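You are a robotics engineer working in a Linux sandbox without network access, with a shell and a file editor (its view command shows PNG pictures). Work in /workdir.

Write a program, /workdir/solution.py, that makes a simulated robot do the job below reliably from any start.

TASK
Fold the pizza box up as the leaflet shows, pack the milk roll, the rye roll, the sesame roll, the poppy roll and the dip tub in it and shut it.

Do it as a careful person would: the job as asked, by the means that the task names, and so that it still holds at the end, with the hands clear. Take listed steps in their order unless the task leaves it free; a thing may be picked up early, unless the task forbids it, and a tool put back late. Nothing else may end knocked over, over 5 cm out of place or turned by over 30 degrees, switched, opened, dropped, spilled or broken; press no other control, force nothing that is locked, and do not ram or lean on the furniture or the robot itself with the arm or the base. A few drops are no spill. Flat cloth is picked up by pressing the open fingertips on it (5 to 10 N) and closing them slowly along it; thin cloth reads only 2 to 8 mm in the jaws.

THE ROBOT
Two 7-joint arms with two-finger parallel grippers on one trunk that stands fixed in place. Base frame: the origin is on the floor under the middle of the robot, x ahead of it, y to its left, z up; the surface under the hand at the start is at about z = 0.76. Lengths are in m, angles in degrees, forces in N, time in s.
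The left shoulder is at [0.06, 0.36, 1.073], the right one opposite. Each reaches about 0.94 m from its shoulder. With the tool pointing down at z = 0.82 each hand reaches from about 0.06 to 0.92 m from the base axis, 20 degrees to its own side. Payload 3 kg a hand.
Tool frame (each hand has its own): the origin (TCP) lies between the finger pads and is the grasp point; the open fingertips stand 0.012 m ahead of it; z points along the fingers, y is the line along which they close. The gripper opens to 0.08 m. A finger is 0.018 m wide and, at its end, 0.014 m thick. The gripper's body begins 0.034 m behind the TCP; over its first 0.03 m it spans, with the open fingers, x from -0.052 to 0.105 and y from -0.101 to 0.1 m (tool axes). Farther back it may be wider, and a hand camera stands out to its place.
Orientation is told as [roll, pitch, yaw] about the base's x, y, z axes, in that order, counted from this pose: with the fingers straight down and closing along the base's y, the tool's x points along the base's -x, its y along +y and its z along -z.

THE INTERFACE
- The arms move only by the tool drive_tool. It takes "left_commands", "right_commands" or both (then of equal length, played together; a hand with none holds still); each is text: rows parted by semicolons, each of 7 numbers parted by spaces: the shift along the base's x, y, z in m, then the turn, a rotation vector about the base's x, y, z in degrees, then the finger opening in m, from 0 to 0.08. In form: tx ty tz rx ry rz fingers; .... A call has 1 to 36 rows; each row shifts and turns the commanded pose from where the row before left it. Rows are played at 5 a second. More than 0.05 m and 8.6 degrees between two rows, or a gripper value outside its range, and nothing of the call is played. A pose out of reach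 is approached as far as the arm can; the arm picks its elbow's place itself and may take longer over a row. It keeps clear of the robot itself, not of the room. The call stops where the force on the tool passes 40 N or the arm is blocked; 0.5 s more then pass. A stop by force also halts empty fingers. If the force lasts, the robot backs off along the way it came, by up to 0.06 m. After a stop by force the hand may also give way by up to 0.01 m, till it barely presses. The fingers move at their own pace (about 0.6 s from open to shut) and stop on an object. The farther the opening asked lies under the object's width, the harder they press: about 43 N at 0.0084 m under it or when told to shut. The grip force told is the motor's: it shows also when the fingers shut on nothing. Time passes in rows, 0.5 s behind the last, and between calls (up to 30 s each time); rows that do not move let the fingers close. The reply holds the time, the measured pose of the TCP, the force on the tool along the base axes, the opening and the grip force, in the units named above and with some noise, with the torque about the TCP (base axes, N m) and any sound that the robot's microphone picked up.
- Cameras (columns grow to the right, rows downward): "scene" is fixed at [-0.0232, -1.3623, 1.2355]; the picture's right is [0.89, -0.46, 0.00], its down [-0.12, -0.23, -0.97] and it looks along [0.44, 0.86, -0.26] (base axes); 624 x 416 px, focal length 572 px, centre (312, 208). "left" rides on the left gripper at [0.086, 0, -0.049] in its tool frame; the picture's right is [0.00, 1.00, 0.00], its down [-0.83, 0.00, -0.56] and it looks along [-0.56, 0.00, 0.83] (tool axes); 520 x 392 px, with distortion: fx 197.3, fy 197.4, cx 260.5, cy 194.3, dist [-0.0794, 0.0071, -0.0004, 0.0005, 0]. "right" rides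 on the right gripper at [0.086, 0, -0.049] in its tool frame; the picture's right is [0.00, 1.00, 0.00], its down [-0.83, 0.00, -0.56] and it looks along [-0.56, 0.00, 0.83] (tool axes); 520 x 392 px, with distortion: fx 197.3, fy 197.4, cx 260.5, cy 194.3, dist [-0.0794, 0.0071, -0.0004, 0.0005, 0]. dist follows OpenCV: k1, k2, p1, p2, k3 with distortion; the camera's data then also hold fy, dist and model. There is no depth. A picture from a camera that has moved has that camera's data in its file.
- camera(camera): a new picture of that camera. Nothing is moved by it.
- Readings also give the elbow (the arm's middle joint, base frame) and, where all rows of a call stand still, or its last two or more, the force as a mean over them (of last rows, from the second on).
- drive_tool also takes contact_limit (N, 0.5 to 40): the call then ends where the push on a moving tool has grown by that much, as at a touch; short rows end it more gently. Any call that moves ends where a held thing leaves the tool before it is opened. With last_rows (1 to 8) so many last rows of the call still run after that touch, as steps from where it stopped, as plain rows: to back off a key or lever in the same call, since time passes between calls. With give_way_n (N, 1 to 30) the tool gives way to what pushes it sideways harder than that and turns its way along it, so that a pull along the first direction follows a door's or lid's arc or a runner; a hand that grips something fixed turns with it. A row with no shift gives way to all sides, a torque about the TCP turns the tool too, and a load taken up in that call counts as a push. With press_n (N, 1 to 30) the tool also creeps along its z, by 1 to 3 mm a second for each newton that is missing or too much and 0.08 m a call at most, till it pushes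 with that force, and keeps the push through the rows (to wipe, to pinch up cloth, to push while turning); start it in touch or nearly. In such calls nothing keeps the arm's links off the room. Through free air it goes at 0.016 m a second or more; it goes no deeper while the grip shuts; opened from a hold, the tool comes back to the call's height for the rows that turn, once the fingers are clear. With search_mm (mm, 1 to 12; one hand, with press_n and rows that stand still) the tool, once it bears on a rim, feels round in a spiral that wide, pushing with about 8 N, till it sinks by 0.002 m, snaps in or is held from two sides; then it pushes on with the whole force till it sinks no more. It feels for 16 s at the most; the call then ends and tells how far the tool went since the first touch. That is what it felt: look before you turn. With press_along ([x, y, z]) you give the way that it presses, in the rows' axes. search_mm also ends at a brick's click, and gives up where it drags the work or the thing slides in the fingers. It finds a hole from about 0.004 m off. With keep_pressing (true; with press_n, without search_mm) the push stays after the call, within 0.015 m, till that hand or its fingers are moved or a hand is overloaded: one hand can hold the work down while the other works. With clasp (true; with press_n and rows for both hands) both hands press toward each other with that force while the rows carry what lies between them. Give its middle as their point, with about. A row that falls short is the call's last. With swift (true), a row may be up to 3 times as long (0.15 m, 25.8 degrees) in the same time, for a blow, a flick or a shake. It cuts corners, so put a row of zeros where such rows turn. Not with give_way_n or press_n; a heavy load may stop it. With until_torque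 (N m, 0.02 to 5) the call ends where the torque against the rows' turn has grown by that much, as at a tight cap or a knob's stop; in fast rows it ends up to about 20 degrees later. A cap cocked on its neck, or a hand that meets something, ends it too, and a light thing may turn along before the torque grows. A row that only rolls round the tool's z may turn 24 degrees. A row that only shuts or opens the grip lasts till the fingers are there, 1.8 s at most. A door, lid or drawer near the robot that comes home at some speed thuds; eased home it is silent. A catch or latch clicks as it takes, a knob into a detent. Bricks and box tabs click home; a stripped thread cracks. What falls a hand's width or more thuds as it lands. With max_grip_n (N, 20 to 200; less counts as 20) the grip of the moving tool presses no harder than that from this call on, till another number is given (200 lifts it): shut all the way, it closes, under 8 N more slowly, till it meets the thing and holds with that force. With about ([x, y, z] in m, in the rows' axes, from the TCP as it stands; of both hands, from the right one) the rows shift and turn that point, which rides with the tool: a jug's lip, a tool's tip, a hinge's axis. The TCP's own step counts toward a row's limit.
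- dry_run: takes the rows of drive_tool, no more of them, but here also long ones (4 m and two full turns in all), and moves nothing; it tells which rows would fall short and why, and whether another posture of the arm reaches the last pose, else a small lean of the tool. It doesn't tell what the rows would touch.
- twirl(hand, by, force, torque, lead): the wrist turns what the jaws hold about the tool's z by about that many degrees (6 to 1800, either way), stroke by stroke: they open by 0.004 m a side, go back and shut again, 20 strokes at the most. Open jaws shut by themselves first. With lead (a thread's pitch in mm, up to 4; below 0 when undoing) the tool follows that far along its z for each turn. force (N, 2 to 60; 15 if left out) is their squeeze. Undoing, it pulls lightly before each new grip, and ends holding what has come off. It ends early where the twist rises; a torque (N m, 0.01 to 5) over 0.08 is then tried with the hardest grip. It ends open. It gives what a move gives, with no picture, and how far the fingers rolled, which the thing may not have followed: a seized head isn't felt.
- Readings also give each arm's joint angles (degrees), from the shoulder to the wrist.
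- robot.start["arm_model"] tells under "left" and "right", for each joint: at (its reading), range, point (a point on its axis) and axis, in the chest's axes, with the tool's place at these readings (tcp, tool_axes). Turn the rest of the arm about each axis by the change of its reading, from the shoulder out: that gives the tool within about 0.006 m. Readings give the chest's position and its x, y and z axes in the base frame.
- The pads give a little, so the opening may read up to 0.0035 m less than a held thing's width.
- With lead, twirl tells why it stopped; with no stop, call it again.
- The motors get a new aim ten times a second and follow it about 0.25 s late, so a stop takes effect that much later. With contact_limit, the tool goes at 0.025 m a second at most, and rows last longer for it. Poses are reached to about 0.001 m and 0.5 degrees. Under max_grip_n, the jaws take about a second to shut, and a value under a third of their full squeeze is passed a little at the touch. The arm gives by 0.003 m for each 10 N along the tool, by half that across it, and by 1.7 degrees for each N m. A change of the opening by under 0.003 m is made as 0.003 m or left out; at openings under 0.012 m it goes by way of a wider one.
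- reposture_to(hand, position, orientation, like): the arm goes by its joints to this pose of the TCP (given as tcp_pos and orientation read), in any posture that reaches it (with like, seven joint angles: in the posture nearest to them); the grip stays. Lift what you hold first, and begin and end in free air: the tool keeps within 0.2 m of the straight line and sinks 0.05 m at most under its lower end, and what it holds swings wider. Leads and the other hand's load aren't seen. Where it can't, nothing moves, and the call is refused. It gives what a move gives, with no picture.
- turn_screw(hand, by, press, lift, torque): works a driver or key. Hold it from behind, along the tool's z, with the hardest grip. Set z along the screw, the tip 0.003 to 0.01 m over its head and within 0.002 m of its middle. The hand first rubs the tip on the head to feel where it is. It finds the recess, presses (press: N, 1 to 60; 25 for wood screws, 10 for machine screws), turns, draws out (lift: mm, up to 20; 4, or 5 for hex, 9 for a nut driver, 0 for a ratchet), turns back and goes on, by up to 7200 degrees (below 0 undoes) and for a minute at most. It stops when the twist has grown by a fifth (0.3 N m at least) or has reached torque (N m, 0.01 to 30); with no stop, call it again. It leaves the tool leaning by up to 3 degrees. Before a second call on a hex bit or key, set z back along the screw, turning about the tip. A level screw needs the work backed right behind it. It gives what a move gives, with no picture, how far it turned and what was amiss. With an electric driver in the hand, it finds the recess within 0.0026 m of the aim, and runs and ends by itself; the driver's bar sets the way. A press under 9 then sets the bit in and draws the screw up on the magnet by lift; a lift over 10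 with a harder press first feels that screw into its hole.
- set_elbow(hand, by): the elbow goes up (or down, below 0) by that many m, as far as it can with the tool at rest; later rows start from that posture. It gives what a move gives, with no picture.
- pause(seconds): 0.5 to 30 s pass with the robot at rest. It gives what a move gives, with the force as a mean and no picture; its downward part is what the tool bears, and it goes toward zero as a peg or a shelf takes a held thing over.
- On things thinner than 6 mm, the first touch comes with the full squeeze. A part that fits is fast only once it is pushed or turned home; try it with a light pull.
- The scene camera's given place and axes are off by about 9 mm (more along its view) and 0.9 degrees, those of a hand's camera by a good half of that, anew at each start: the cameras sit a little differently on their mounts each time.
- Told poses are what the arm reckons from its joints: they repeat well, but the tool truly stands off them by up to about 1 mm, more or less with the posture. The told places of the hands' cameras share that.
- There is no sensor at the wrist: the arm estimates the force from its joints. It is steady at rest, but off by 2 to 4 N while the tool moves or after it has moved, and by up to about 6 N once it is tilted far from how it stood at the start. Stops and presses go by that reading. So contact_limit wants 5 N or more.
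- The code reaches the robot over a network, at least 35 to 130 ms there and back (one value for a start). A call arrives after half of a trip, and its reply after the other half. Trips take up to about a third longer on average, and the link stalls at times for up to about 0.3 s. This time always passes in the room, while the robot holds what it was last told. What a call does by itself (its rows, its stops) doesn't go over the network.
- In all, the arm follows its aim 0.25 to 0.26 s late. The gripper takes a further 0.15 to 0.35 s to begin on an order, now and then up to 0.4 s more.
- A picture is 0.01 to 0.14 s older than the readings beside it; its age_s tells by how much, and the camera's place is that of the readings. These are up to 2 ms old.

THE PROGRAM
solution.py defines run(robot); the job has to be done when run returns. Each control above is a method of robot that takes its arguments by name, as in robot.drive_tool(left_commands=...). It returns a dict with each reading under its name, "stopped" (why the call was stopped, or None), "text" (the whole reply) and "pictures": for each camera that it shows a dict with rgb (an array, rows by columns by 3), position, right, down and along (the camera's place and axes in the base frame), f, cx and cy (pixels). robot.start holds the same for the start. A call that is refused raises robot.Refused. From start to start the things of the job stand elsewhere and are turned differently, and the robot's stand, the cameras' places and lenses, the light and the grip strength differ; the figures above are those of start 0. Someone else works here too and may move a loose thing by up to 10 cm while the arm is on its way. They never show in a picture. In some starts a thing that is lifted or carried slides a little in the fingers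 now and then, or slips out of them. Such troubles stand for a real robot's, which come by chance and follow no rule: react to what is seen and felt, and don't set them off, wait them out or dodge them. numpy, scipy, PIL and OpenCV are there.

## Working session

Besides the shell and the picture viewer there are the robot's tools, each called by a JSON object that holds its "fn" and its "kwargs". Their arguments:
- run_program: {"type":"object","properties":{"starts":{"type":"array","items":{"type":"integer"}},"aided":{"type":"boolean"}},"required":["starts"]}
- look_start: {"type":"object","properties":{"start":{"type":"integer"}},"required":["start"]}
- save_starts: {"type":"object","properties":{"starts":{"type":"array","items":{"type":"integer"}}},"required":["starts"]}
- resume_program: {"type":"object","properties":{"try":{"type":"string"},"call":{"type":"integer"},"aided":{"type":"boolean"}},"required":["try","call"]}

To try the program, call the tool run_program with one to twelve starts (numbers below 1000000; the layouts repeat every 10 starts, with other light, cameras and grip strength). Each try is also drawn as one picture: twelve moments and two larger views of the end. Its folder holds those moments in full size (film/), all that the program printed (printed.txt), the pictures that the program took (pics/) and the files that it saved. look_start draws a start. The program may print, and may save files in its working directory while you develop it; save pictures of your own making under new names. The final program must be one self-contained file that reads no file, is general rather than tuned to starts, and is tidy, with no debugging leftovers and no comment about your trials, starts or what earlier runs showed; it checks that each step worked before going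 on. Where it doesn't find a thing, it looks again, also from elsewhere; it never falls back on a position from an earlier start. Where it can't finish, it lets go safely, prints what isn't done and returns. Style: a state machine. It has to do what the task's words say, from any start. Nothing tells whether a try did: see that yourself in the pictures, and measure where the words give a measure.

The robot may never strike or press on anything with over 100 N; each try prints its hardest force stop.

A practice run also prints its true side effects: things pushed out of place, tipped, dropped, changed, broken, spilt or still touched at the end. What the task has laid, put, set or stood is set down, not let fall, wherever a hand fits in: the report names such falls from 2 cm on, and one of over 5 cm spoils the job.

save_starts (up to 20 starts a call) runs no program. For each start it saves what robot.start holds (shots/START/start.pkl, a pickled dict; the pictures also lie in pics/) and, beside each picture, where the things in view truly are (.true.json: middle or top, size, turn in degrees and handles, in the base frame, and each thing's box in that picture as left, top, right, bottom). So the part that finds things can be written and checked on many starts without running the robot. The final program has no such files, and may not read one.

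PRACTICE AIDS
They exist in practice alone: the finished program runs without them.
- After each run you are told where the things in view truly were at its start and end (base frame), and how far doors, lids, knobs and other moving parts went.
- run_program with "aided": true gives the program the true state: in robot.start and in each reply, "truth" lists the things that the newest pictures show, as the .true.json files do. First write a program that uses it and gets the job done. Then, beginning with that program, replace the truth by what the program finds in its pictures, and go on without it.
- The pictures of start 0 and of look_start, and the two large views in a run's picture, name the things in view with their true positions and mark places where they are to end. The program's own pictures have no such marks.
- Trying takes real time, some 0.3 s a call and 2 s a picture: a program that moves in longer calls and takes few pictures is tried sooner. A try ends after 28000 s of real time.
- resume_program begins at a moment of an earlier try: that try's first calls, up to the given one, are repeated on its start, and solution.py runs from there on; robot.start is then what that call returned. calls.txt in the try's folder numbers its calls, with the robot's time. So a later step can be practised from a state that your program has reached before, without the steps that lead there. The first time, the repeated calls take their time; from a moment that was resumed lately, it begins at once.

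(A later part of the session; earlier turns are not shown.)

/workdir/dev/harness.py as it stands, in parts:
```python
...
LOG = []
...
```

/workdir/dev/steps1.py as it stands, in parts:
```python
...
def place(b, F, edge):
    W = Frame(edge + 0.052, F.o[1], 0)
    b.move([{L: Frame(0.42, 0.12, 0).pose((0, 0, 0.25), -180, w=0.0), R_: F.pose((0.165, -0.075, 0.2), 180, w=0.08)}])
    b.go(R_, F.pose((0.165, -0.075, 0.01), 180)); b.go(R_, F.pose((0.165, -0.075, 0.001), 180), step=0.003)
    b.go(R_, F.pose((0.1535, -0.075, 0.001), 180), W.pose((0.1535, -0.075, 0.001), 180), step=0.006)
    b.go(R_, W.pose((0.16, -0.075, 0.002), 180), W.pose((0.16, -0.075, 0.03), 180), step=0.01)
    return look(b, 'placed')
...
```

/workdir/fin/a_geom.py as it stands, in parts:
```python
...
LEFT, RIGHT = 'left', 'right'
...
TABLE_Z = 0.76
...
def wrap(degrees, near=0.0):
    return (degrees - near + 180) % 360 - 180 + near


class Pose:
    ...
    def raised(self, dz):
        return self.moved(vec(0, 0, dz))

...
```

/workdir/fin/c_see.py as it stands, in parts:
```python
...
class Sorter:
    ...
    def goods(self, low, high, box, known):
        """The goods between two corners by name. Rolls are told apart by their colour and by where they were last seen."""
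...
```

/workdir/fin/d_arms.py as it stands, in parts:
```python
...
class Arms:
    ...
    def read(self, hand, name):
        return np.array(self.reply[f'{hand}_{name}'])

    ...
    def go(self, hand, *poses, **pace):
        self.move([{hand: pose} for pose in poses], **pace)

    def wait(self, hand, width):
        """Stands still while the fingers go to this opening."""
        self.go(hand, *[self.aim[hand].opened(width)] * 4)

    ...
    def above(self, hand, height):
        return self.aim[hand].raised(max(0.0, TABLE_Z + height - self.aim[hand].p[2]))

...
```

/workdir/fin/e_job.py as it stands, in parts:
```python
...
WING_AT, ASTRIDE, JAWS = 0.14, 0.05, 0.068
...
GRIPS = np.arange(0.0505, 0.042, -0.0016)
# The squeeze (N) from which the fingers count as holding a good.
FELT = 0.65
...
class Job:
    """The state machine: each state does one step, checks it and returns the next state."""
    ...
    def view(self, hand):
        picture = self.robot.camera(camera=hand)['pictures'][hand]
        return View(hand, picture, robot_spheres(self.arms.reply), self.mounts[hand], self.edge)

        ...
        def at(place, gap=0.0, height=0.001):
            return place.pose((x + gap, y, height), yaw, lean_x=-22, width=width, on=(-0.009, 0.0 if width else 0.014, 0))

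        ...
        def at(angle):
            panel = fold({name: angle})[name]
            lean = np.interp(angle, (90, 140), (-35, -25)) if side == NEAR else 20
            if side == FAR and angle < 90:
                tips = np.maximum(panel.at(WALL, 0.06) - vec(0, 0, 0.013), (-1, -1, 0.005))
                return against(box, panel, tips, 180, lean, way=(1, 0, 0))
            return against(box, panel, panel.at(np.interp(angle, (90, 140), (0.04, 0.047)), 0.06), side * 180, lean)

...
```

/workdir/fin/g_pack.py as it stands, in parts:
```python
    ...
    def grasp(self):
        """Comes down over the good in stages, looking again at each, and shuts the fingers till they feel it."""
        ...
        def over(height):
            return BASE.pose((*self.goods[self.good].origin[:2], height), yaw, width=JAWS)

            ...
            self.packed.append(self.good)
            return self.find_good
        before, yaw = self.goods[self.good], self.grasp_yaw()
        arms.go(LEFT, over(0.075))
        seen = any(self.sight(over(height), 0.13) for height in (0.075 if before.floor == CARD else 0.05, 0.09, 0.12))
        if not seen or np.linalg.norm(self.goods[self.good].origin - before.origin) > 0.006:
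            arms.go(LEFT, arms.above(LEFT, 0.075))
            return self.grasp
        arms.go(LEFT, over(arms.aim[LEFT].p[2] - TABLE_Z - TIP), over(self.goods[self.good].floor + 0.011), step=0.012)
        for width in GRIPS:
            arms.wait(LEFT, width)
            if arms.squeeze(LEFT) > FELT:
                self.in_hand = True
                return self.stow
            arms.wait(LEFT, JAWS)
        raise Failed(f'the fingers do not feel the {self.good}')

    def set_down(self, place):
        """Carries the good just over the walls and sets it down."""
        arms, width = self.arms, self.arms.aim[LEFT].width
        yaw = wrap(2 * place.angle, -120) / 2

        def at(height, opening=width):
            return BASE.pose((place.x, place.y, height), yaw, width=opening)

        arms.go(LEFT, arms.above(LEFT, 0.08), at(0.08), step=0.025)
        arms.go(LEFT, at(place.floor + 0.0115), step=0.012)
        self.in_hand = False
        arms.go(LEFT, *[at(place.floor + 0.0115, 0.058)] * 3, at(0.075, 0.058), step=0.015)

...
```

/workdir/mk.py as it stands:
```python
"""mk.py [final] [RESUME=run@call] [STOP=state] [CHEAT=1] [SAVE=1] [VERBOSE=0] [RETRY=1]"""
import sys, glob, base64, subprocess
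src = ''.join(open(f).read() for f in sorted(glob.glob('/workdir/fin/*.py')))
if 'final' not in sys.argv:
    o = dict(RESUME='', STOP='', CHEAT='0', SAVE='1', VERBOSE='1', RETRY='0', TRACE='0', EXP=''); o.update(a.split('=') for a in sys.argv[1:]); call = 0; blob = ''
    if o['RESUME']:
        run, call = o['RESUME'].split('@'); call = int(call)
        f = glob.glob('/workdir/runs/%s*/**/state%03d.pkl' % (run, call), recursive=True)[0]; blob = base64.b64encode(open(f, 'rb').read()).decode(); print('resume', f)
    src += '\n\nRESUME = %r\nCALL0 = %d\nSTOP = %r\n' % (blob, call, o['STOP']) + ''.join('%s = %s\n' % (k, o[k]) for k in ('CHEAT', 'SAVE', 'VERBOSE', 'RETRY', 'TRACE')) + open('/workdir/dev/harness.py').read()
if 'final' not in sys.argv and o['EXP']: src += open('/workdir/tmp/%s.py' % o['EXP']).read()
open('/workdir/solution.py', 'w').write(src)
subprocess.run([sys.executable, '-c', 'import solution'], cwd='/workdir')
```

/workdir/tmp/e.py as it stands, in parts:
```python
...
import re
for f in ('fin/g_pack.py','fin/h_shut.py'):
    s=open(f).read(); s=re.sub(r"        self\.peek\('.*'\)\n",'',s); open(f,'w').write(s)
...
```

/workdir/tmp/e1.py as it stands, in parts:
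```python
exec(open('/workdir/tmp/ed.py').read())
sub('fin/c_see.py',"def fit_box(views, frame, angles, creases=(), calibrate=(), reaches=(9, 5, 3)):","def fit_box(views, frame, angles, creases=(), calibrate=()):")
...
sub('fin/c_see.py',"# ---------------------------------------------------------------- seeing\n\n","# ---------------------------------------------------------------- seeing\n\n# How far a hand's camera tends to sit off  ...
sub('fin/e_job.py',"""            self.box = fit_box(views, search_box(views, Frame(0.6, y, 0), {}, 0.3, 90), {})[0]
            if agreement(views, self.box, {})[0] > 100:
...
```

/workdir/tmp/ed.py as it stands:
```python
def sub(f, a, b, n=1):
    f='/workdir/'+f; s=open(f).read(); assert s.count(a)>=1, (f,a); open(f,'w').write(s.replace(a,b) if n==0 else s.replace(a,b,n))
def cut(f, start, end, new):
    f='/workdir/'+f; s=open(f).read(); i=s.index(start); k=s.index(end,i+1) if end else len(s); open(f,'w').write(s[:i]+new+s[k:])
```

{"fn": "resume_program", "kwargs": {"try": "089_start1034", "call": 361, "aided": true}}

```text
start 1034: the program ran to its end; ended at 861 s after 175 calls; force stops 0; side effects: none; picture: runs/090_start1034/film.png
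truly, at the start (base frame, m): pizza box middle [0.563, -0.32, 0.761], turned -164.0 degrees; milk roll middle [0.487, 0.072, 0.782], turned -90.0 degrees; pizza box inside top [0.564, -0.322, 0.763], turned -164.0 degrees; rye roll middle [0.487, -0.012, 0.781], turned -65.0 degrees; sesame roll middle [0.573, 0.072, 0.781], turned -40.0 degrees; poppy roll middle [0.573, -0.012, 0.781], turned -15.0 degrees; dip tub middle [0.666, -0.011, 0.773], turned -77.0 degrees; pizza box right front ear middle [0.417, -0.234, 0.761], turned to -0.0 degrees (shut 90.0, open 0.0); pizza box right side middle [0.449, -0.352, 0.761], turned to 0.0 degrees (shut 90.0, open 0.0); pizza box front wall middle [0.53, -0.201, 0.761], turned to -0.0 degrees (shut 90.0, open 0.0); pizza box wall top middle [0.522, -0.172, 0.761], turned to -0.0 degrees (shut 90.0, open 0.0); pizza box inner wall middle [0.514, -0.144, 0.761], turned to 0.0 degrees (shut 90.0, open 0.0); pizza box right back ear middle [0.483, -0.47, 0.761], turned to 0.0 degrees (shut 90.0, open 0.0); pizza box back wall middle [0.596, -0.439, 0.761], turned to -0.0 degrees (shut 90.0, open 0.0); pizza box left front ear middle [0.644, -0.17, 0.761], turned to -0.0 degrees (shut 90.0, open 0.0); pizza box left side middle [0.677, -0.288, 0.761], turned to 0.0 degrees (shut 90.0, open 0.0)
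truly, at the end (base frame, m): pizza box middle [0.516, -0.199, 0.761], turned -180.0 degrees; milk roll middle [0.463, -0.231, 0.777], turned 0.0 degrees; pizza box inside top [0.516, -0.201, 0.763], turned -180.0 degrees; rye roll middle [0.545, -0.258, 0.776], turned 179.0 degrees; sesame roll middle [0.571, -0.173, 0.776], turned -2.0 degrees; poppy roll middle [0.572, -0.015, 0.781], turned -16.0 degrees; dip tub middle [0.666, -0.011, 0.773], turned -77.0 degrees; bread board middle [0.53, 0.03, 0.764], turned -90.0 degrees; pizza box wall top middle [0.516, -0.106, 0.815], turned to 87.4 degrees (shut 90.0, open 0.0); pizza box front wall middle [0.516, -0.103, 0.788], turned to 89.5 degrees (shut 90.0, open 0.0); pizza box lid flap middle [0.518, -0.524, 0.868], turned to 49.1 degrees (shut 90.0, open 0.0); pizza box inner wall middle [0.516, -0.11, 0.789], turned to 91.8 degrees (shut 90.0, open 0.0); pizza box lid middle [0.518, -0.43, 0.815], turned to -2.6 degrees (shut 90.0, open 0.0); pizza box right lid wing middle [0.431, -0.427, 0.836], turned to 91.7 degrees (shut 90.0, open 0.0); pizza box left lid wing middle [0.604, -0.426, 0.836], turned to 91.6 degrees (shut 90.0, open 0.0); pizza box left side middle [0.608, -0.199, 0.788], turned to 89.7 degrees (shut 90.0, open 0.0)
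truly, parts that move: pizza box right front ear turns from 90 (shut) to 0 (open) degrees: -0 at the start, -52.5 to 163.1 on the way, 89.6 at the end; pizza box right side turns from 90 (shut) to 0 (open) degrees: 0 at the start, 0 to 155.3 on the way, 90.1 at the end; pizza box front wall turns from 90 (shut) to 0 (open) degrees: -0 at the start, -0.1 to 90.5 on the way, 89.5 at the end; pizza box wall top turns from 90 (shut) to 0 (open) degrees: -0 at the start, -0 to 97.8 on the way, 87.4 at the end; pizza box inner wall turns from 90 (shut) to 0 (open) degrees: 0 at the start, 0 to 110 on the way, 91.8 at the end; pizza box right back ear turns from 90 (shut) to 0 (open) degrees: 0 at the start, -59.8 to 163 on the way, 86.1 at the end; pizza box back wall turns from 90 (shut) to 0 (open) degrees: -0 at the start, -0.1 to 26 on the way, 23.2 at the end; pizza box left front ear turns from 90 (shut) to 0 (open) degrees: -0 at the start, -63.5 to 162.8 on the way, 89.6 at the end
 ('z 8', 'tilt', 0, 'yaw', 0) 0.0469
   see 398 poppy roll [-0. -0.] yaw 0 floor 0.008/0.008 
   see 401 poppy roll [-0. -0.] yaw -4 floor 0.008/0.008 
   feel 50.5 50.4/0.0 50.4/0.0 50.4/0.1 50.4/0.1 50.4/0.1 50.4/0.1 = 0.10
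   feel 48.9 48.6/0.5 48.6/0.0 48.6/0.0 48.6/0.1 48.6/0.9 48.6/0.5 = 0.38
   - 417 exp stopped in row 4 (left hand): the held thing left the tool; the commanded pose is now the 
   feel 47.3 46.4/1.0 46.4/1.3 46.4/1.1 46.4/1.5 46.4/0.9 46.4/1.1 = 1.15
    shut [-0. -1.  9.] ('z 8', 'tilt', 0, 'yaw', 0) 0.0464
    15 [-0.  0. 25.] ('z 8', 'tilt', 0, 'yaw', 0) 0.0462
    30 [-0.  0. 40.] ('z 8', 'tilt', 0, 'yaw', 0) 0.0462
   see 433 poppy roll [-0. -0.] yaw 0 floor 0.008/0.008 
   see 436 poppy roll [-0. -0.] yaw 0 floor 0.008/0.008 
   feel 50.5 50.6/0.1 50.6/0.0 50.6/0.0 50.6/0.0 50.6/0.2 50.6/0.0 = 0.05
   feel 48.9 48.6/0.1 48.6/0.2 48.6/0.2 48.6/0.1 48.6/0.3 48.6/0.1 = 0.18
   - 452 exp stopped in row 2 (left hand): the held thing left the tool; the commanded pose is now the 
   feel 47.3 46.4/1.1 46.4/1.5 46.4/1.0 46.4/1.1 46.4/1.3 46.4/0.9 = 1.08
    shut [-1. -1.  9.] ('z 8', 'tilt', 0, 'yaw', 0) 0.0464
    15 [ 0. -1. 25.] ('z 8', 'tilt', 0, 'yaw', -1) 0.0462
    30 [ 0. -1. 40.] ('z 8', 'tilt', 0, 'yaw', -1) 0.0462
   see 468 poppy roll [-1.  0.] yaw 1 floor 0.008/0.008 
   see 471 poppy roll [-1.  0.] yaw 1 floor 0.008/0.008 
   feel 50.5 50.6/0.1 50.6/0.0 50.6/0.0 50.6/0.0 50.6/0.0 50.6/0.0 = 0.00
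   feel 48.9 48.6/0.5 48.6/0.4 48.6/0.1 48.6/0.2 48.6/0.5 48.6/0.5 = 0.33
   - 487 exp stopped in row 4 (left hand): the held thing left the tool; the commanded pose is now the 
   feel 47.3 46.6/0.9 46.6/1.1 46.6/1.4 46.6/1.1 46.6/1.2 46.6/0.8 = 1.12
    shut [-1. -0. 10.] ('z 8', 'tilt', 0, 'yaw', -1) 0.0466
    15 [ 0. -1. 25.] ('z 8', 'tilt', 0, 'yaw', -1) 0.0462
    30 [ 0. -1. 40.] ('z 8', 'tilt', 0, 'yaw', -1) 0.0462
   see 503 poppy roll [-0. -0.] yaw 1 floor 0.008/0.008 
   see 506 poppy roll [-0.  0.] yaw 1 floor 0.008/0.008 
   feel 50.5 50.8/0.0 50.8/0.1 50.8/0.1 50.8/0.0 50.8/0.0 50.8/0.0 = 0.03
   feel 48.9 48.8/0.6 48.8/0.4 48.8/0.5 48.8/0.4 48.8/0.0 48.8/0.6 = 0.38
   - 522 exp stopped in row 4 (left hand): the held thing left the tool; the commanded pose is now the 
   feel 47.3 47.3/1.3 47.3/0.3 47.3/0.7 47.3/1.1 47.3/0.7 47.3/0.8 = 0.82
    shut [-0. -0. 10.] ('z 8', 'tilt', 0, 'yaw', -1) 0.0473
    15 [-0. -0.  9.] ('z 23', 'tilt', 0, 'yaw', -1) 0.0473
    30 [-1. -0.  9.] ('z 38', 'tilt', 0, 'yaw', -1) 0.0473
```

```bash
cd /workdir; head -12 runs/090_start1034/log.txt | cut -c1-150; python - <<'E'
exec(open('/workdir/tmp/ed.py').read())
sub('fin/g_pack.py',"over(self.goods[self.good].floor + 0.011), step=0.012)","over(self.goods[self.good].floor + GRIP_HEIGHT), step=0.012)")
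sub('fin/e_job.py',"# The squeeze (N) from which","# How high the fingertips stand over what a good lies on: below a roll's widest part.\nGRIP_HEIGHT = 0.009\n# The squeeze (N) from which")
sub('fin/g_pack.py',"""        arms.go(LEFT, at(place.floor + 0.0115), step=0.012)
        self.in_hand = False
        arms.go(LEFT, *[at(place.floor + 0.0115, 0.058)] * 3, at(0.075, 0.058), step=0.015)""","""        arms.go(LEFT, at(low), step=0.012)
        self.in_hand = False
        arms.go(LEFT, *[at(low, 0.058)] * 3, at(0.075, 0.058), step=0.015)""")
sub('fin/g_pack.py',"        yaw = wrap(2 * place.angle, -120) / 2\n","        yaw, low = wrap(2 * place.angle, -120) / 2, place.floor + GRIP_HEIGHT + 0.001\n")
E
cat > tmp/x13.py <<'E'

def exp(job):
    global GRIP_HEIGHT, print
    arms = job.arms; say = print; quiet = lambda *a: LOG.append(' '.join(map(str, a)))
    for GRIP_HEIGHT in (0.009, 0.007, 0.011) * 5:
        print = quiet; n = len(LOG)
        if Job.grasp(job).__name__ != 'stow': continue
        notes = [l.split()[1] + '=' + l.split()[-1] if 'feel' in l else 'LEFT' for l in LOG[n:] if 'feel' in l or 'left the tool' in l]
        w = arms.read(LEFT, 'gripper_width')
        arms.go(LEFT, arms.aim[LEFT].raised(0.015), step=0.015)
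        job.view(LEFT); t = job.robot.T.get(job.good)
        say('h', GRIP_HEIGHT, 'z %.0f' % ((t['foot_top_z'][0] - TABLE_Z) * 1000), w, *notes)
        arms.go(LEFT, arms.aim[LEFT].raised(-0.0145), step=0.012)
        arms.wait(LEFT, JAWS); arms.go(LEFT, arms.above(LEFT, 0.1))
E
python mk.py RESUME=089_start1034@361 VERBOSE=0 EXP=x13 SAVE=0
```

```text
   see 363 poppy roll [-1. -0.] yaw 0 floor 0.008/0.008 
   see 366 poppy roll [-0. -1.] yaw -8 floor 0.008/0.008 
   feel 50.5 50.8/0.1 50.8/0.0 50.8/0.0 50.8/0.0 50.8/0.1 50.8/0.1 = 0.05
   feel 48.9 48.8/0.6 48.8/0.2 48.8/0.1 48.8/0.2 48.8/0.8 48.8/0.4 = 0.38
   - 382 exp stopped in row 4 (left hand): the held thing left the tool; the commanded pose is now the 
   feel 47.3 47.3/0.9 47.3/0.6 47.3/0.6 47.3/0.9 47.3/1.0 47.3/0.7 = 0.80
    shut [ 0. -0.  9.] ('z 8', 'tilt', 0, 'yaw', 0) 0.0473
    15 [ 0. -0. 25.] ('z 8', 'tilt', 0, 'yaw', 0) 0.0469
    30 [ 0. -0. 40.] ('z 8', 'tilt', 0, 'yaw', 0) 0.0469
   see 398 poppy roll [-0. -0.] yaw 0 floor 0.008/0.008 
   see 401 poppy roll [-0. -0.] yaw -4 floor 0.008/0.008 
   feel 50.5 50.4/0.0 50.4/0.0 50.4/0.1 50.4/0.1 50.4/0.1 50.4/0.1 = 0.10
resume /workdir/runs/089_start1034/state361.pkl
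```

{"fn": "resume_program", "kwargs": {"try": "089_start1034", "call": 361, "aided": true}}

```text
start 1034: the program ran to its end; ended at 1201 s after 478 calls; force stops 0; side effects: none; picture: runs/091_start1034/film.png
truly, at the start (base frame, m): pizza box middle [0.563, -0.32, 0.761], turned -164.0 degrees; milk roll middle [0.487, 0.072, 0.782], turned -90.0 degrees; pizza box inside top [0.564, -0.322, 0.763], turned -164.0 degrees; rye roll middle [0.487, -0.012, 0.781], turned -65.0 degrees; sesame roll middle [0.573, 0.072, 0.781], turned -40.0 degrees; poppy roll middle [0.573, -0.012, 0.781], turned -15.0 degrees; dip tub middle [0.666, -0.011, 0.773], turned -77.0 degrees; pizza box right front ear middle [0.417, -0.234, 0.761], turned to -0.0 degrees (shut 90.0, open 0.0); pizza box right side middle [0.449, -0.352, 0.761], turned to 0.0 degrees (shut 90.0, open 0.0); pizza box front wall middle [0.53, -0.201, 0.761], turned to -0.0 degrees (shut 90.0, open 0.0); pizza box wall top middle [0.522, -0.172, 0.761], turned to -0.0 degrees (shut 90.0, open 0.0); pizza box inner wall middle [0.514, -0.144, 0.761], turned to 0.0 degrees (shut 90.0, open 0.0); pizza box right back ear middle [0.483, -0.47, 0.761], turned to 0.0 degrees (shut 90.0, open 0.0); pizza box back wall middle [0.596, -0.439, 0.761], turned to -0.0 degrees (shut 90.0, open 0.0); pizza box left front ear middle [0.644, -0.17, 0.761], turned to -0.0 degrees (shut 90.0, open 0.0); pizza box left side middle [0.677, -0.288, 0.761], turned to 0.0 degrees (shut 90.0, open 0.0)
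truly, at the end (base frame, m): pizza box middle [0.516, -0.199, 0.761], turned -180.0 degrees; milk roll middle [0.463, -0.231, 0.777], turned 0.0 degrees; pizza box inside top [0.516, -0.201, 0.763], turned -180.0 degrees; rye roll middle [0.545, -0.258, 0.776], turned 179.0 degrees; sesame roll middle [0.571, -0.173, 0.776], turned -2.0 degrees; poppy roll middle [0.572, -0.018, 0.781], turned -17.0 degrees; dip tub middle [0.666, -0.011, 0.773], turned -77.0 degrees; bread board middle [0.53, 0.03, 0.764], turned -90.0 degrees; pizza box wall top middle [0.516, -0.106, 0.815], turned to 87.4 degrees (shut 90.0, open 0.0); pizza box front wall middle [0.516, -0.103, 0.788], turned to 89.5 degrees (shut 90.0, open 0.0); pizza box lid flap middle [0.518, -0.524, 0.868], turned to 49.1 degrees (shut 90.0, open 0.0); pizza box inner wall middle [0.516, -0.11, 0.789], turned to 91.8 degrees (shut 90.0, open 0.0); pizza box lid middle [0.518, -0.43, 0.815], turned to -2.6 degrees (shut 90.0, open 0.0); pizza box right lid wing middle [0.431, -0.427, 0.836], turned to 91.7 degrees (shut 90.0, open 0.0); pizza box left lid wing middle [0.604, -0.426, 0.836], turned to 91.6 degrees (shut 90.0, open 0.0); pizza box left side middle [0.608, -0.199, 0.788], turned to 89.7 degrees (shut 90.0, open 0.0)
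truly, parts that move: pizza box right front ear turns from 90 (shut) to 0 (open) degrees: -0 at the start, -0 to -0 on the way, -0 at the end; pizza box right side turns from 90 (shut) to 0 (open) degrees: 0 at the start, 0 to 90.1 on the way, 90.1 at the end; pizza box front wall turns from 90 (shut) to 0 (open) degrees: -0 at the start, -0 to 89.5 on the way, 89.5 at the end; pizza box wall top turns from 90 (shut) to 0 (open) degrees: -0 at the start, -0 to 87.4 on the way, 87.4 at the end; pizza box inner wall turns from 90 (shut) to 0 (open) degrees: 0 at the start, 0 to 91.8 on the way, 91.8 at the end; pizza box right back ear turns from 90 (shut) to 0 (open) degrees: 0 at the start, 0 to 86.1 on the way, 86.1 at the end; pizza box back wall turns from 90 (shut) to 0 (open) degrees: -0 at the start, -0 to 23.2 on the way, 23.2 at the end; pizza box left front ear turns from 90 (shut) to 0 (open) degrees: -0 at the start, -0 to -0 on the way, -0 at the end
h 0.009 z 23 0.0473 50.5=0.05 48.9=0.38 LEFT 47.3=0.78
h 0.007 z 22 0.0499 50.5=0.00 48.9=1.40
h 0.011 z 8 0.0464 50.5=0.03 48.9=0.25 LEFT 47.3=1.12
h 0.009 z 23 0.0466 50.5=0.08 48.9=0.33 LEFT 47.3=1.02
h 0.007 z 23 0.0471 50.5=0.05 48.9=0.28 LEFT 47.3=0.98
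h 0.011 z 8 0.0473 50.5=0.08 48.9=0.03 LEFT 47.3=1.12
h 0.009 z 22 0.0462 50.5=0.05 48.9=0.35 LEFT 47.3=1.10
h 0.007 z 22 0.0473 50.5=0.10 48.9=0.08 LEFT 47.3=0.70
h 0.011 z 8 0.0473 50.5=0.03 48.9=0.05 LEFT 47.3=0.80
h 0.009 z 22 0.046 50.5=0.03 48.9=0.12 47.3=0.57 45.7=1.12
h 0.007 z 22 0.0473 50.5=0.10 48.9=0.30 LEFT 47.3=0.75
h 0.011 z 8 0.0475 50.5=0.05 48.9=0.05 LEFT 47.3=0.93
h 0.009 z 22 0.0466 50.5=0.05 48.9=0.43 LEFT 47.3=0.98
h 0.007 z 22 0.0466 50.5=0.10 48.9=0.35 LEFT 47.3=0.88
h 0.011 z 8 0.0466 50.5=0.03 48.9=0.45 LEFT 47.3=1.20
```

```bash
cd /workdir; python - <<'E'
exec(open('/workdir/tmp/ed.py').read())
sub('fin/e_job.py',"GRIP_HEIGHT = 0.009","GRIP_HEIGHT = 0.0075")
sub('fin/g_pack.py',"place.floor + GRIP_HEIGHT + 0.001","place.floor + GRIP_HEIGHT + 0.002")
E
cat dev/dry_stubs.py; time python dev/dry.py 0 ; SET="LAY=[(.76,-.15,-30,.55,.13),(.76,-.32,25,.55,.0),(.73,-.15,-30,.5,.17),(.73,-.33,30,.5,-.03),(.67,-.33,-30,.45,.0),(.5,-.13,30,.3,.12),(.51,-.34,-30,.35,-.02),(.58,-.1,-25,.35,.22),(.52,-.33,30,.35,-.05),(.70,-.1,30,.5,.2)]" python dev/dry.py 0123456789 | grep -v -E "^(inner_wall|lock_tabs)" | cut -c1-220
```

```text
search_box = lambda *a, **k: Frame(x, y, th)
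fit_box = lambda v, f, a, *r, **k: (f, a)
agreement = lambda *a, **k: (999, 999)
find_table_edge = lambda *a: edge
def _detect(self, low, high, box, known):
    if known: return dict(known)
    return {name: Good(edge + (0.07, 0.09, 0.17, 0.18, 0.27)[k], item_y + (0.085, 0, 0.1, 0.02, 0)[k], (13, 38, 63, 88, 0)[k], 0.008 * (k < 4)) for k, name in enumerate(GOODS)}
class Sorter:
    goods = _detect
    def __init__(s, v): pass
_reply = F.reply
def _reply2(s, text=''):
    r = _reply(s, text); r['left_finger_force'] = r['right_finger_force'] = 3
    for h in HANDS: r[h + '_gripper_width'] = max(r[h + '_gripper_width'], 0.005)
    return r
F.reply = _reply2
== layout 0
inner_wall   | gap=-3(hand/hand inner_wall+27)
lock_tabs    | gap=7(hand/hand look+8<lock_tabs+21)
time 734.0000000000169
== layout 0
place_blank  | errr=-86( place_blank+20) mr=4(j4 place_blank+19)
far_side     | gap=19(link7/wrist fold_side+17<far_side+2) errr=-17( fold_side+14<far_side+2) mr=-0(j4 fold_side+15<far_side+2)
flap         | ml=8(j4 flap+13)
stow         | errl=-28( set_down+9<stow+7) ml=6(j4 set_down+8<stow+7)
grasp        | errl=-2( sight+2<sight_box+1)
time 747.6000000000196
== layout 1
survey       | errr=-8( survey+13) mr=6(j4 survey+13)
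place_blank  | errr=-99( place_blank+20) mr=6(j4 place_blank+19)
start_far_side | errl=-307( start_far_side+20) ml=-11(j4 start_far_side+16) tablel=-4(hand look+8<start_far_side+26)
far_side     | errl=-14( far_side+1) ml=5(j4 far_side+1)
back_ears    | errl=-306( stand_aside+2<shift_blank+5) ml=-11(j4 stand_aside+2<shift_blank+5) tablel=-4(hand look+8<shift_blank+12)
front_ears   | errl=-54( fold_ear+14<fold_ears+5) ml=3(j4 fold_ear+14<fold_ears+5)
square_sides | errl=-63( square_sides+8) ml=-0(j4 square_sides+8)
grasp        | errl=-28( sight+2<sight_box+1) ml=4(j4 sight+2<sight_box+1)
find_good    | errl=-28( find_good+5)
grasp        | errl=-15( sight+2<grasp+11) ml=4(j4 sight+2<grasp+11)
stow         | errl=-75( set_down+11<stow+7) ml=-0(j4 set_down+8<stow+7)
grasp        | errl=-50( sight+2<sight_box+1) ml=-0(j4 sight+2<sight_box+1)
find_good    | errl=-27( find_good+5) ml=-0(j4 find_good+5)
grasp        | errl=-16( sight+2<grasp+11)
stow         | errl=-40( set_down+11<stow+7) ml=1(j4 set_down+8<stow+7)
grasp        | errl=-35( sight+2<sight_box+1) ml=1(j4 sight+2<sight_box+1)
find_good    | errl=-28( find_good+5) ml=1(j4 find_good+5)
grasp        | errl=-20( sight+2<grasp+11) ml=1(j4 sight+2<grasp+11)
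grasp        | errl=-29( sight+2<sight_box+1) ml=6(j4 sight+2<sight_box+1)
find_good    | errl=-28( find_good+5)
grasp        | errl=-40( grasp+24) ml=6(j4 sight+2<grasp+11)
stow         | errl=-38( stow+3) ml=6(j4 stow+3)
grasp        | errl=-29( sight+2<sight_box+1) ml=6(j4 sight+2<sight_box+1)
raise_lid    | errl=-31( look+8<raise_lid+4) ml=-11(j4 look+8<raise_lid+4)
time 750.4000000000202
== layout 2
place_blank  | errr=-59( place_blank+20) mr=6(j4 place_blank+19)
flap         | ml=8(j4 flap+13)
time 749.0000000000199
== layout 3
place_blank  | errr=-240( place_blank+24) mr=-11(j4 place_blank+21) tabler=-4(hand place_blank+23)
place_blank  | errr=-252( place_blank+19) mr=-11(j4 place_blank+19) tabler=-4(hand place_blank+19)
start_far_side | errr=-118( look+8<start_far_side+4) mr=-11(j4 look+8<start_far_side+4) tabler=0(cam look+8<start_far_side+4)
front_ears   | errl=-239( look+8<fold_ears+6) ml=-11(j4 fold_ear+14<fold_ears+5) tablel=-4(hand fold_ear+14<fold_ears+5)
square_sides | errl=-251( look+8<square_sides+11) ml=-11(j4 look+8<square_sides+11) tablel=-4(hand look+8<square_sides+11)
grasp        | errl=-15( sight+2<sight_box+1) ml=3(j4 sight+2<sight_box+1)
find_good    | errl=-15( find_good+5)
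stow         | errl=-62( set_down+9<stow+7) ml=8(j4 set_down+8<stow+7)
grasp        | errl=-34( sight+2<sight_box+1) ml=8(j4 sight+2<sight_box+1)
find_good    | errl=-16( find_good+5) ml=8(j4 find_good+5)
grasp        | errl=-238( sight+2<grasp+11) ml=-11(j4 sight+2<grasp+11) tablel=-4(hand sight+2<grasp+11)
stow         | errl=-186( set_down+8<stow+7) ml=-11(j4 stow+3) tablel=-4(hand stow+3)
grasp        | errl=-16( sight+2<sight_box+1) ml=5(j4 sight+2<sight_box+1)
find_good    | errl=-15( find_good+5)
grasp        | errl=-237( sight+2<grasp+11) ml=-11(j4 sight+2<grasp+11) tablel=-4(hand sight+2<grasp+11)
stow         | errl=-191( set_down+8<stow+7) ml=-11(j4 stow+3) tablel=-4(hand stow+3)
grasp        | errl=-202( sight+2<sight_box+1) ml=-11(j4 sight+2<sight_box+1) tablel=-4(hand sight+2<sight_box+1)
find_good    | errl=-14( find_good+5) ml=0(j4 find_good+5)
grasp        | errl=-12( sight+2<grasp+11) ml=0(j4 sight+2<grasp+11)
stow         | errl=-7( stow+3) ml=-1(j4 set_down+11<stow+7)
grasp        | errl=-15( sight+2<sight_box+1) ml=3(j4 sight+2<sight_box+1)
raise_lid    | errl=-309( look+8<raise_lid+4) ml=-11(j4 look+8<raise_lid+4) tablel=-4(hand look+8<raise_lid+4)
time 751.4000000000204
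== layout 4
stow         | errl=-6( set_down+11<stow+7) ml=3(j4 set_down+9<stow+7)
grasp        | errl=-239( sight+2<sight_box+1) ml=-11(j4 sight+2<sight_box+1) tablel=-4(hand sight+2<sight_box+1)
find_good    | errl=-239( find_good+5) ml=-11(j4 find_good+5) tablel=-4(hand find_good+5)
grasp        | errl=-235( sight+2<grasp+11) ml=-11(j4 sight+2<grasp+11) tablel=-4(hand sight+2<grasp+11)
stow         | errl=-191( set_down+8<stow+7) ml=-11(j4 stow+3) tablel=-4(hand stow+3)
grasp        | errl=-239( sight+2<sight_box+1) ml=-11(j4 sight+2<sight_box+1) tablel=-4(hand sight+2<sight_box+1)
find_good    | errl=-239( find_good+5) ml=-11(j4 find_good+5) tablel=-4(hand find_good+5)
grasp        | errl=-236( sight+2<grasp+11) ml=-11(j4 sight+2<grasp+11) tablel=-4(hand sight+2<grasp+11)
stow         | errl=-173( set_down+8<stow+7) ml=-11(j4 stow+3) tablel=-4(hand stow+3)
grasp        | errl=-239( sight+2<sight_box+1) ml=-11(j4 sight+2<sight_box+1) tablel=-4(hand sight+2<sight_box+1)
find_good    | errl=-239( find_good+5) ml=-11(j4 find_good+5) tablel=-4(hand find_good+5)
grasp        | errl=-238( sight+2<grasp+11) ml=-11(j4 sight+2<grasp+11) tablel=-4(hand sight+2<grasp+11)
stow         | errl=-191( set_down+8<stow+7) ml=-11(j4 stow+3) tablel=-4(hand stow+3)
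grasp        | errl=-239( sight+2<sight_box+1) ml=-11(j4 sight+2<sight_box+1) tablel=-4(hand sight+2<sight_box+1)
raise_lid    | errl=-281( look+8<raise_lid+4) ml=-11(j4 look+8<raise_lid+4) tablel=-4(hand look+8<raise_lid+4)
time 747.8000000000196
== layout 5
start_far_side | mr=3(j4 look+8<start_far_side+4) tplatel=17(hand start_far_side+23)
near_side    | mr=8(j4 look+8<near_side+5) tplatel=16(hand fold_side+15<near_side+3)
far_side     | mr=8(j4 look+8<far_side+4)
front_ears   | ml=3(j7 fold_ear+14<fold_ears+5) mr=4(j4 front_ears+2) gselfr=2(fore2 front_ears+2)
square_sides | mr=3(j4 look+8<square_sides+11) gselfr=3(fore2 look+8<square_sides+11)
front_wall   | tplatel=10(box front_wall+14) mr=4(j4 front_wall+15) gselfr=6(fore2 front_wall+15)
back_wall    | ml=7(j4 back_wall+12)
flap         | ml=8(j4 flap+13)
wings        | tabler=4(hand wings+16) tablel=4(hand wings+16)
square_wings | tablel=5(hand square_wings+30) tabler=5(hand square_wings+30)
time 754.0000000000209
== layout 6
near_side    | gap=16(link7/base fold_side+14<near_side+3)
time 740.600000000018
== layout 7
flap         | ml=8(j4 flap+13)
time 750.8000000000202
== layout 8
start_far_side | gap=12(hand/base start_far_side+17)
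near_side    | gap=-10(link7/base fold_side+14<near_side+3)
stow         | errl=-4( set_down+11<stow+7) ml=5(j4 set_down+11<stow+7)
grasp        | errl=-239( sight+2<sight_box+1) ml=-11(j4 sight+2<sight_box+1) tablel=-4(hand sight+2<sight_box+1)
find_good    | errl=-239( find_good+5) ml=-11(j4 find_good+5) tablel=-4(hand find_good+5)
grasp        | errl=-233( sight+2<grasp+11) ml=-11(j4 sight+2<grasp+11) tablel=-4(hand sight+2<grasp+11)
stow         | errl=-192( set_down+8<stow+7) ml=-11(j4 stow+3) tablel=-4(hand stow+3)
grasp        | errl=-239( sight+2<sight_box+1) ml=-11(j4 sight+2<sight_box+1) tablel=-4(hand sight+2<sight_box+1)
find_good    | errl=-239( find_good+5) ml=-11(j4 find_good+5) tablel=-4(hand find_good+5)
grasp        | errl=-236( sight+2<grasp+11) ml=-11(j4 sight+2<grasp+11) tablel=-4(hand sight+2<grasp+11)
stow         | errl=-170( set_down+8<stow+7) ml=-11(j4 stow+3) tablel=-4(hand stow+3)
grasp        | errl=-239( sight+2<sight_box+1) ml=-11(j4 sight+2<sight_box+1) tablel=-4(hand sight+2<sight_box+1)
find_good    | errl=-239( find_good+5) ml=-11(j4 find_good+5) tablel=-4(hand find_good+5)
grasp        | errl=-237( sight+2<grasp+11) ml=-11(j4 sight+2<grasp+11) tablel=-4(hand sight+2<grasp+11)
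stow         | errl=-191( set_down+8<stow+7) ml=-11(j4 stow+3) tablel=-4(hand stow+3)
grasp        | errl=-239( sight+2<sight_box+1) ml=-11(j4 sight+2<sight_box+1) tablel=-4(hand sight+2<sight_box+1)
raise_lid    | errl=-279( look+8<raise_lid+4) ml=-11(j4 look+8<raise_lid+4) tablel=-4(hand look+8<raise_lid+4)
time 751.8000000000205
== layout 9
place_blank  | errr=-47( place_blank+20) mr=7(j4 place_blank+19)
flap         | ml=8(j4 flap+13)
time 752.6000000000206
real	0m8.591s
user	0m8.723s
sys	0m0.048s
```

```bash
cd /workdir; cat dev/fake.py; wc -l dev/kin.py; grep -n "^def \|^class " dev/kin.py
```

```text
"""Kinematic stand-in for the robot: min-norm IK, reports joint margins and clearances."""
import numpy as np, pickle
from scipy.spatial.transform import Rotation as Rot
import kin
R0 = np.diag([-1.0, 1.0, -1.0])
class Fake:
    class Refused(Exception): pass
    def __init__(s, edge, j=None, bias=0.0):
        s.edge = edge; s.j = j or {'left': np.array([9.6, -17.9, 8.9, 125.2, 2.9, 72.4, 17.3]), 'right': np.array([2.0, -7.1, 3.3, 129.8, 0.5, 57.3, 4.9])}
        s.j = {h: np.array(v, float) for h, v in s.j.items()}
        s.w = {'left': 0.08, 'right': 0.08}; s.t = 0; s.bias = bias; s.cmd = {h: kin.frames(h, s.j[h])[7].copy() for h in s.j}; s.reset(); s.start = s.reply()
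    def where(s):
        import sys
        f = sys._getframe(); out = []
        while f:
            if type(f.f_locals.get('self')).__name__ == 'Dry' and f.f_code.co_name not in ('view_from',): out.append('%s+%d' % (f.f_code.co_name, f.f_lineno - f.f_code.co_firstlineno))
            f = f.f_back
        return ' ' + '<'.join(out[:2])
    def reset(s): s.worst = {}
    def note(s, k, v, what=''):
        if k not in s.worst or v < s.worst[k][0]: s.worst[k] = (v, what + s.where())
    def report(s, tag):
        print('%-12s' % tag, *(['L', np.round(s.j['left']).astype(int).tolist(), 'R', np.round(s.j['right']).astype(int).tolist()] if getattr(s, 'verbose', 0) else []), '|', ' '.join('%s=%.0f(%s)' % (k, *v) for k, v in s.worst.items() if v[0] < {'m': 8, 'g': 20, 'e': -1.5, 't': 20}[k[0]])); s.reset()
    def reply(s, text=''):
        r = {'stopped': None, 'text': text, 'time_s': s.t}
        for h in s.j:
            Fs = kin.frames(h, s.j[h]); T = Fs[7]
            r.update({h + '_tcp_pos': T[:3, 3].copy(), h + '_orientation': Rot.from_matrix(T[:3, :3] @ R0).as_euler('xyz', degrees=True), h + '_contact_force': [0, 0, 0], h + '_ft_torque': [0, 0, 0], h + '_gripper_width': max(s.w[h], 0.0027), h + '_finger_force': 0, h + '_joint angles': np.round(s.j[h], 1).tolist(), h + '_elbow': Fs[3][:3, 3]})
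        return r
    def survey(s, hands):
        S = {h: kin.spheres(h, s.j[h], s.w[h]) for h in s.j}
        g = kin.gap(S['left'], S['right']); s.note('gap', g[0] * 1000, g[1] + '/' + g[2])
        for h in hands:
            m = np.minimum(s.j[h] - kin.LO, kin.HI - s.j[h]); m[3] = min(kin.HI[3] - s.j[h][3], s.j[h][3] - 27 + 10); s.note('m' + h[0], m.min(), 'j%d' % (m.argmin() + 1))
            g = kin.selfgap(S[h]); s.note('gself' + h[0], g[0] * 1000, g[2])
            C, r, n = S[h]; keep = np.array([k not in ('base', 'shoulder', 'finger') for k in n]); arm = np.array([k not in ('base', 'shoulder', 'finger', 'hand', 'cam', 'box', 'stalk') for k in n])
            d = np.hypot((s.edge - C[:, 0]).clip(0), (C[:, 2] - 0.76).clip(0)) - r + 0.022 * ~arm; d[~keep] = 9; s.note('table' + h[0], d.min() * 1000, n[d.argmin()])
            d = np.hypot((C[:, 0] - 0.18).clip(0), (C[:, 2] - 0.74).clip(0)) - r; d[~keep] = 9; s.note('tplate' + h[0], d.min() * 1000, n[d.argmin()])
    def drive_tool(s, left_commands=None, right_commands=None, **kw):
        rows = {h: np.array([[float(x) for x in r.split()] for r in c.split(';')]) for h, c in (('left', left_commands), ('right', right_commands)) if c}
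        for i in range(len(next(iter(rows.values())))):
            for h, R in rows.items():
                r = R[i]; assert np.linalg.norm(r[:3]) <= 0.05 and np.linalg.norm(r[3:6]) <= 8.6 and 0 <= r[6] <= 0.08, r
                T = s.cmd[h]; T[:3, 3] += r[:3]; T[:3, :3] = Rot.from_rotvec(r[3:6], degrees=True).as_matrix() @ T[:3, :3]; s.w[h] = r[6]
                s.j[h], a, b = kin.ik(h, T[:3, 3], T[:3, :3], s.j[h], it=25, bias=s.bias); s.note('err' + h[0], -max(a * 1000, b))
            s.t += 0.2; s.survey(rows)
        if getattr(s, 'trace', '') and s.trace in s.where(): print('    ', s.where(), *[(h[0], np.round(s.j[h]).astype(int).tolist()) for h in rows])
        s.t += 0.6; return s.reply()
    def pause(s, seconds): s.t += seconds; return s.reply()
    def reposture_to(s, hand, position, orientation, like=None):
        R = Rot.from_euler('xyz', orientation, degrees=True).as_matrix() @ R0
        s.j[hand], a, b = kin.ik(hand, np.array(position), R, np.clip(like, kin.LO, kin.HI), it=100, bias=0); s.note('err' + hand[0], -max(a * 1000, b))
        s.cmd[hand] = kin.frames(hand, s.j[hand])[7].copy(); s.t += 3; return s.reply()
    def set_elbow(s, hand, by):
        T = s.cmd[hand]; z = lambda j: kin.frames(hand, j)[3][2, 3]; goal = z(s.j[hand]) + by
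        for _ in range(200):
            j = s.j[hand]; n = np.linalg.svd(kin.jac(hand, kin.frames(hand, j)))[2][-1]
            c = min((kin.ik(hand, T[:3, 3], T[:3, :3], j + g * n, it=8, bias=0)[0] for g in (-1, 1)), key=lambda q: abs(z(q) - goal))
            if abs(z(c) - goal) >= abs(z(j) - goal): break
            s.j[hand] = c
        s.t += 2; return s.reply()
78 dev/kin.py
6:def frames(h, j):
15:def jac(h, Fs):
19:def ik(h, p, R, j, it=60, bias=0.05):
29:def track(h, p, R, j):
34:def spheres(h, j, w=0.08):
49:def gap(A, B):
52:def selfgap(A):
55:def check(tag, poses, J=None):
67:def best(h, p, R, w=0.0, other=None, n=40, seed=0, top=2):
```

```bash
cd /workdir; sed -n 1,50p dev/kin.py
```

```text
"""Offline arm model: forward/inverse kinematics and a rough clearance measure."""
import numpy as np
from scipy.spatial.transform import Rotation as Rot
DH = [(0, .333, 0), (0, 0, -90), (0, .316, 90), (.0825, 0, 90), (-.0825, .384, -90), (0, 0, 90), (.088, 0, 90)]
LO = np.array([-164, -99, -164, 6, -164, -33, -209.]); HI = np.array([164, 99, 164, 174, 164, 179, 119.])
def frames(h, j):
    s = 1 if h == 'right' else -1
    q = np.radians([s * j[0], j[1], s * j[2], -j[3], s * j[4], 180 - j[5], s * j[6] + 45])
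    T = np.eye(4); T[:3, 3] = (0.06, -0.36 * s, 0.74); out = []
    for (a, d, al), t in zip(DH, q):
        ca, sa = np.cos(np.radians(al)), np.sin(np.radians(al)); c, n = np.cos(t), np.sin(t)
        T = T @ np.array([[c, -n, 0, a], [n * ca, c * ca, -sa, -d * sa], [n * sa, c * sa, ca, d * ca], [0, 0, 0, 1]]); out.append(T)
    E = np.eye(4); E[:3, :3] = Rot.from_euler('z', 135, degrees=True).as_matrix(); E[2, 3] = 0.207
    out.append(T @ E); return out
def jac(h, Fs):
    s = 1 if h == 'right' else -1; sg = [s, 1, s, -1, s, -1, s]; p = Fs[7][:3, 3]
    return np.array([np.r_[np.cross(F[:3, 2], p - F[:3, 3]), F[:3, 2]] * g for F, g in zip(Fs[:7], sg)]).T
HOME = np.array([10, -10, 5, 125, 2, 65, 15.])
def ik(h, p, R, j, it=60, bias=0.05):
    j = np.array(j, float)
    for k in range(it):
        Fs = frames(h, j); T = Fs[7]
        e = np.r_[p - T[:3, 3], Rot.from_matrix(R @ T[:3, :3].T).as_rotvec()]
        if np.linalg.norm(e) < 1e-4 and k > 5: break
        J = jac(h, Fs); Ji = J.T @ np.linalg.inv(J @ J.T + 1e-4 * np.eye(6))
        d = Ji @ e + (np.eye(7) - Ji @ J) @ (np.radians(HOME - j) * [1, 1, 1, 1, 1, 1, 0]) * bias * (k < 5)
        d *= min(1, 0.2 / max(1e-9, np.abs(d).max())); j = np.clip(j + np.degrees(d), LO, HI)
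    return j, np.linalg.norm(e[:3]), np.degrees(np.linalg.norm(e[3:]))
def track(h, p, R, j):
    T = frames(h, j)[7]; p0, R0 = T[:3, 3], T[:3, :3]; rv = Rot.from_matrix(R @ R0.T).as_rotvec()
    n = int(max(np.linalg.norm(p - p0) / 0.03, np.linalg.norm(rv) / 0.12)) + 1
    for i in range(1, n + 1): j, a, b = ik(h, p0 + (p - p0) * i / n, Rot.from_rotvec(rv * i / n).as_matrix() @ R0, j, it=8 if i < n else 40)
    return j, a, b
def spheres(h, j, w=0.08):
    Fs = frames(h, j); P = [F[:3, 3] for F in Fs]; out = []
    def seg(a, b, r, n, nm):
        for t in np.linspace(0, 1, n): out.append((a + (b - a) * t, r, nm))
    s = 1 if h == 'right' else -1
    seg(np.array([0.06, -0.36 * s, 0.78]), P[0], 0.075, 7, 'base'); seg(P[1] - Fs[1][:3, 2] * .06, P[1] + Fs[1][:3, 2] * .06, .06, 3, 'shoulder')
    seg(P[1], P[2], .06, 7, 'upper'); seg(P[3] - Fs[3][:3, 2] * .06, P[3] + Fs[3][:3, 2] * .06, .06, 3, 'elbow')
    a = P[4] - Fs[4][:3, 2] * .384
    seg(a, P[4] - Fs[4][:3, 2] * .22, .06, 4, 'fore'); seg(P[4] - Fs[4][:3, 2] * .2 + Fs[4][:3, 1] * .07, P[4] + Fs[4][:3, 1] * .08, .04, 5, 'fore2')
    seg(P[4] - Fs[4][:3, 1] * .01, P[4] + Fs[4][:3, 1] * .07, .058, 3, 'wrist'); seg(P[6] - Fs[6][:3, 2] * .05, P[6] + Fs[6][:3, 2] * .08, .047, 5, 'link7')
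    T = Fs[7]; t = lambda *v: T[:3, 3] + T[:3, :3] @ np.array(v)
    for z in (-.058, -.08): seg(t(0, -.078, z), t(0, .078, z), .026, 7, 'hand')
    seg(t(.03, 0, -.1), t(.09, 0, -.062), .014, 4, 'stalk'); seg(t(.09, -.01, -.065), t(.09, .01, -.065), .022, 2, 'cam'); out.append((t(-.038, 0, -.08), .02, 'box'))
    for g in (-1, 1): seg(t(0, g * (w / 2 + .007), .003), t(0, g * (w / 2 + .012), -.03), .011, 3, 'finger')
    return np.array([o[0] for o in out]), np.array([o[1] for o in out]), [o[2] for o in out]
def gap(A, B):
    D = np.linalg.norm(A[0][:, None] - B[0][None], axis=2) - A[1][:, None] - B[1][None]
```

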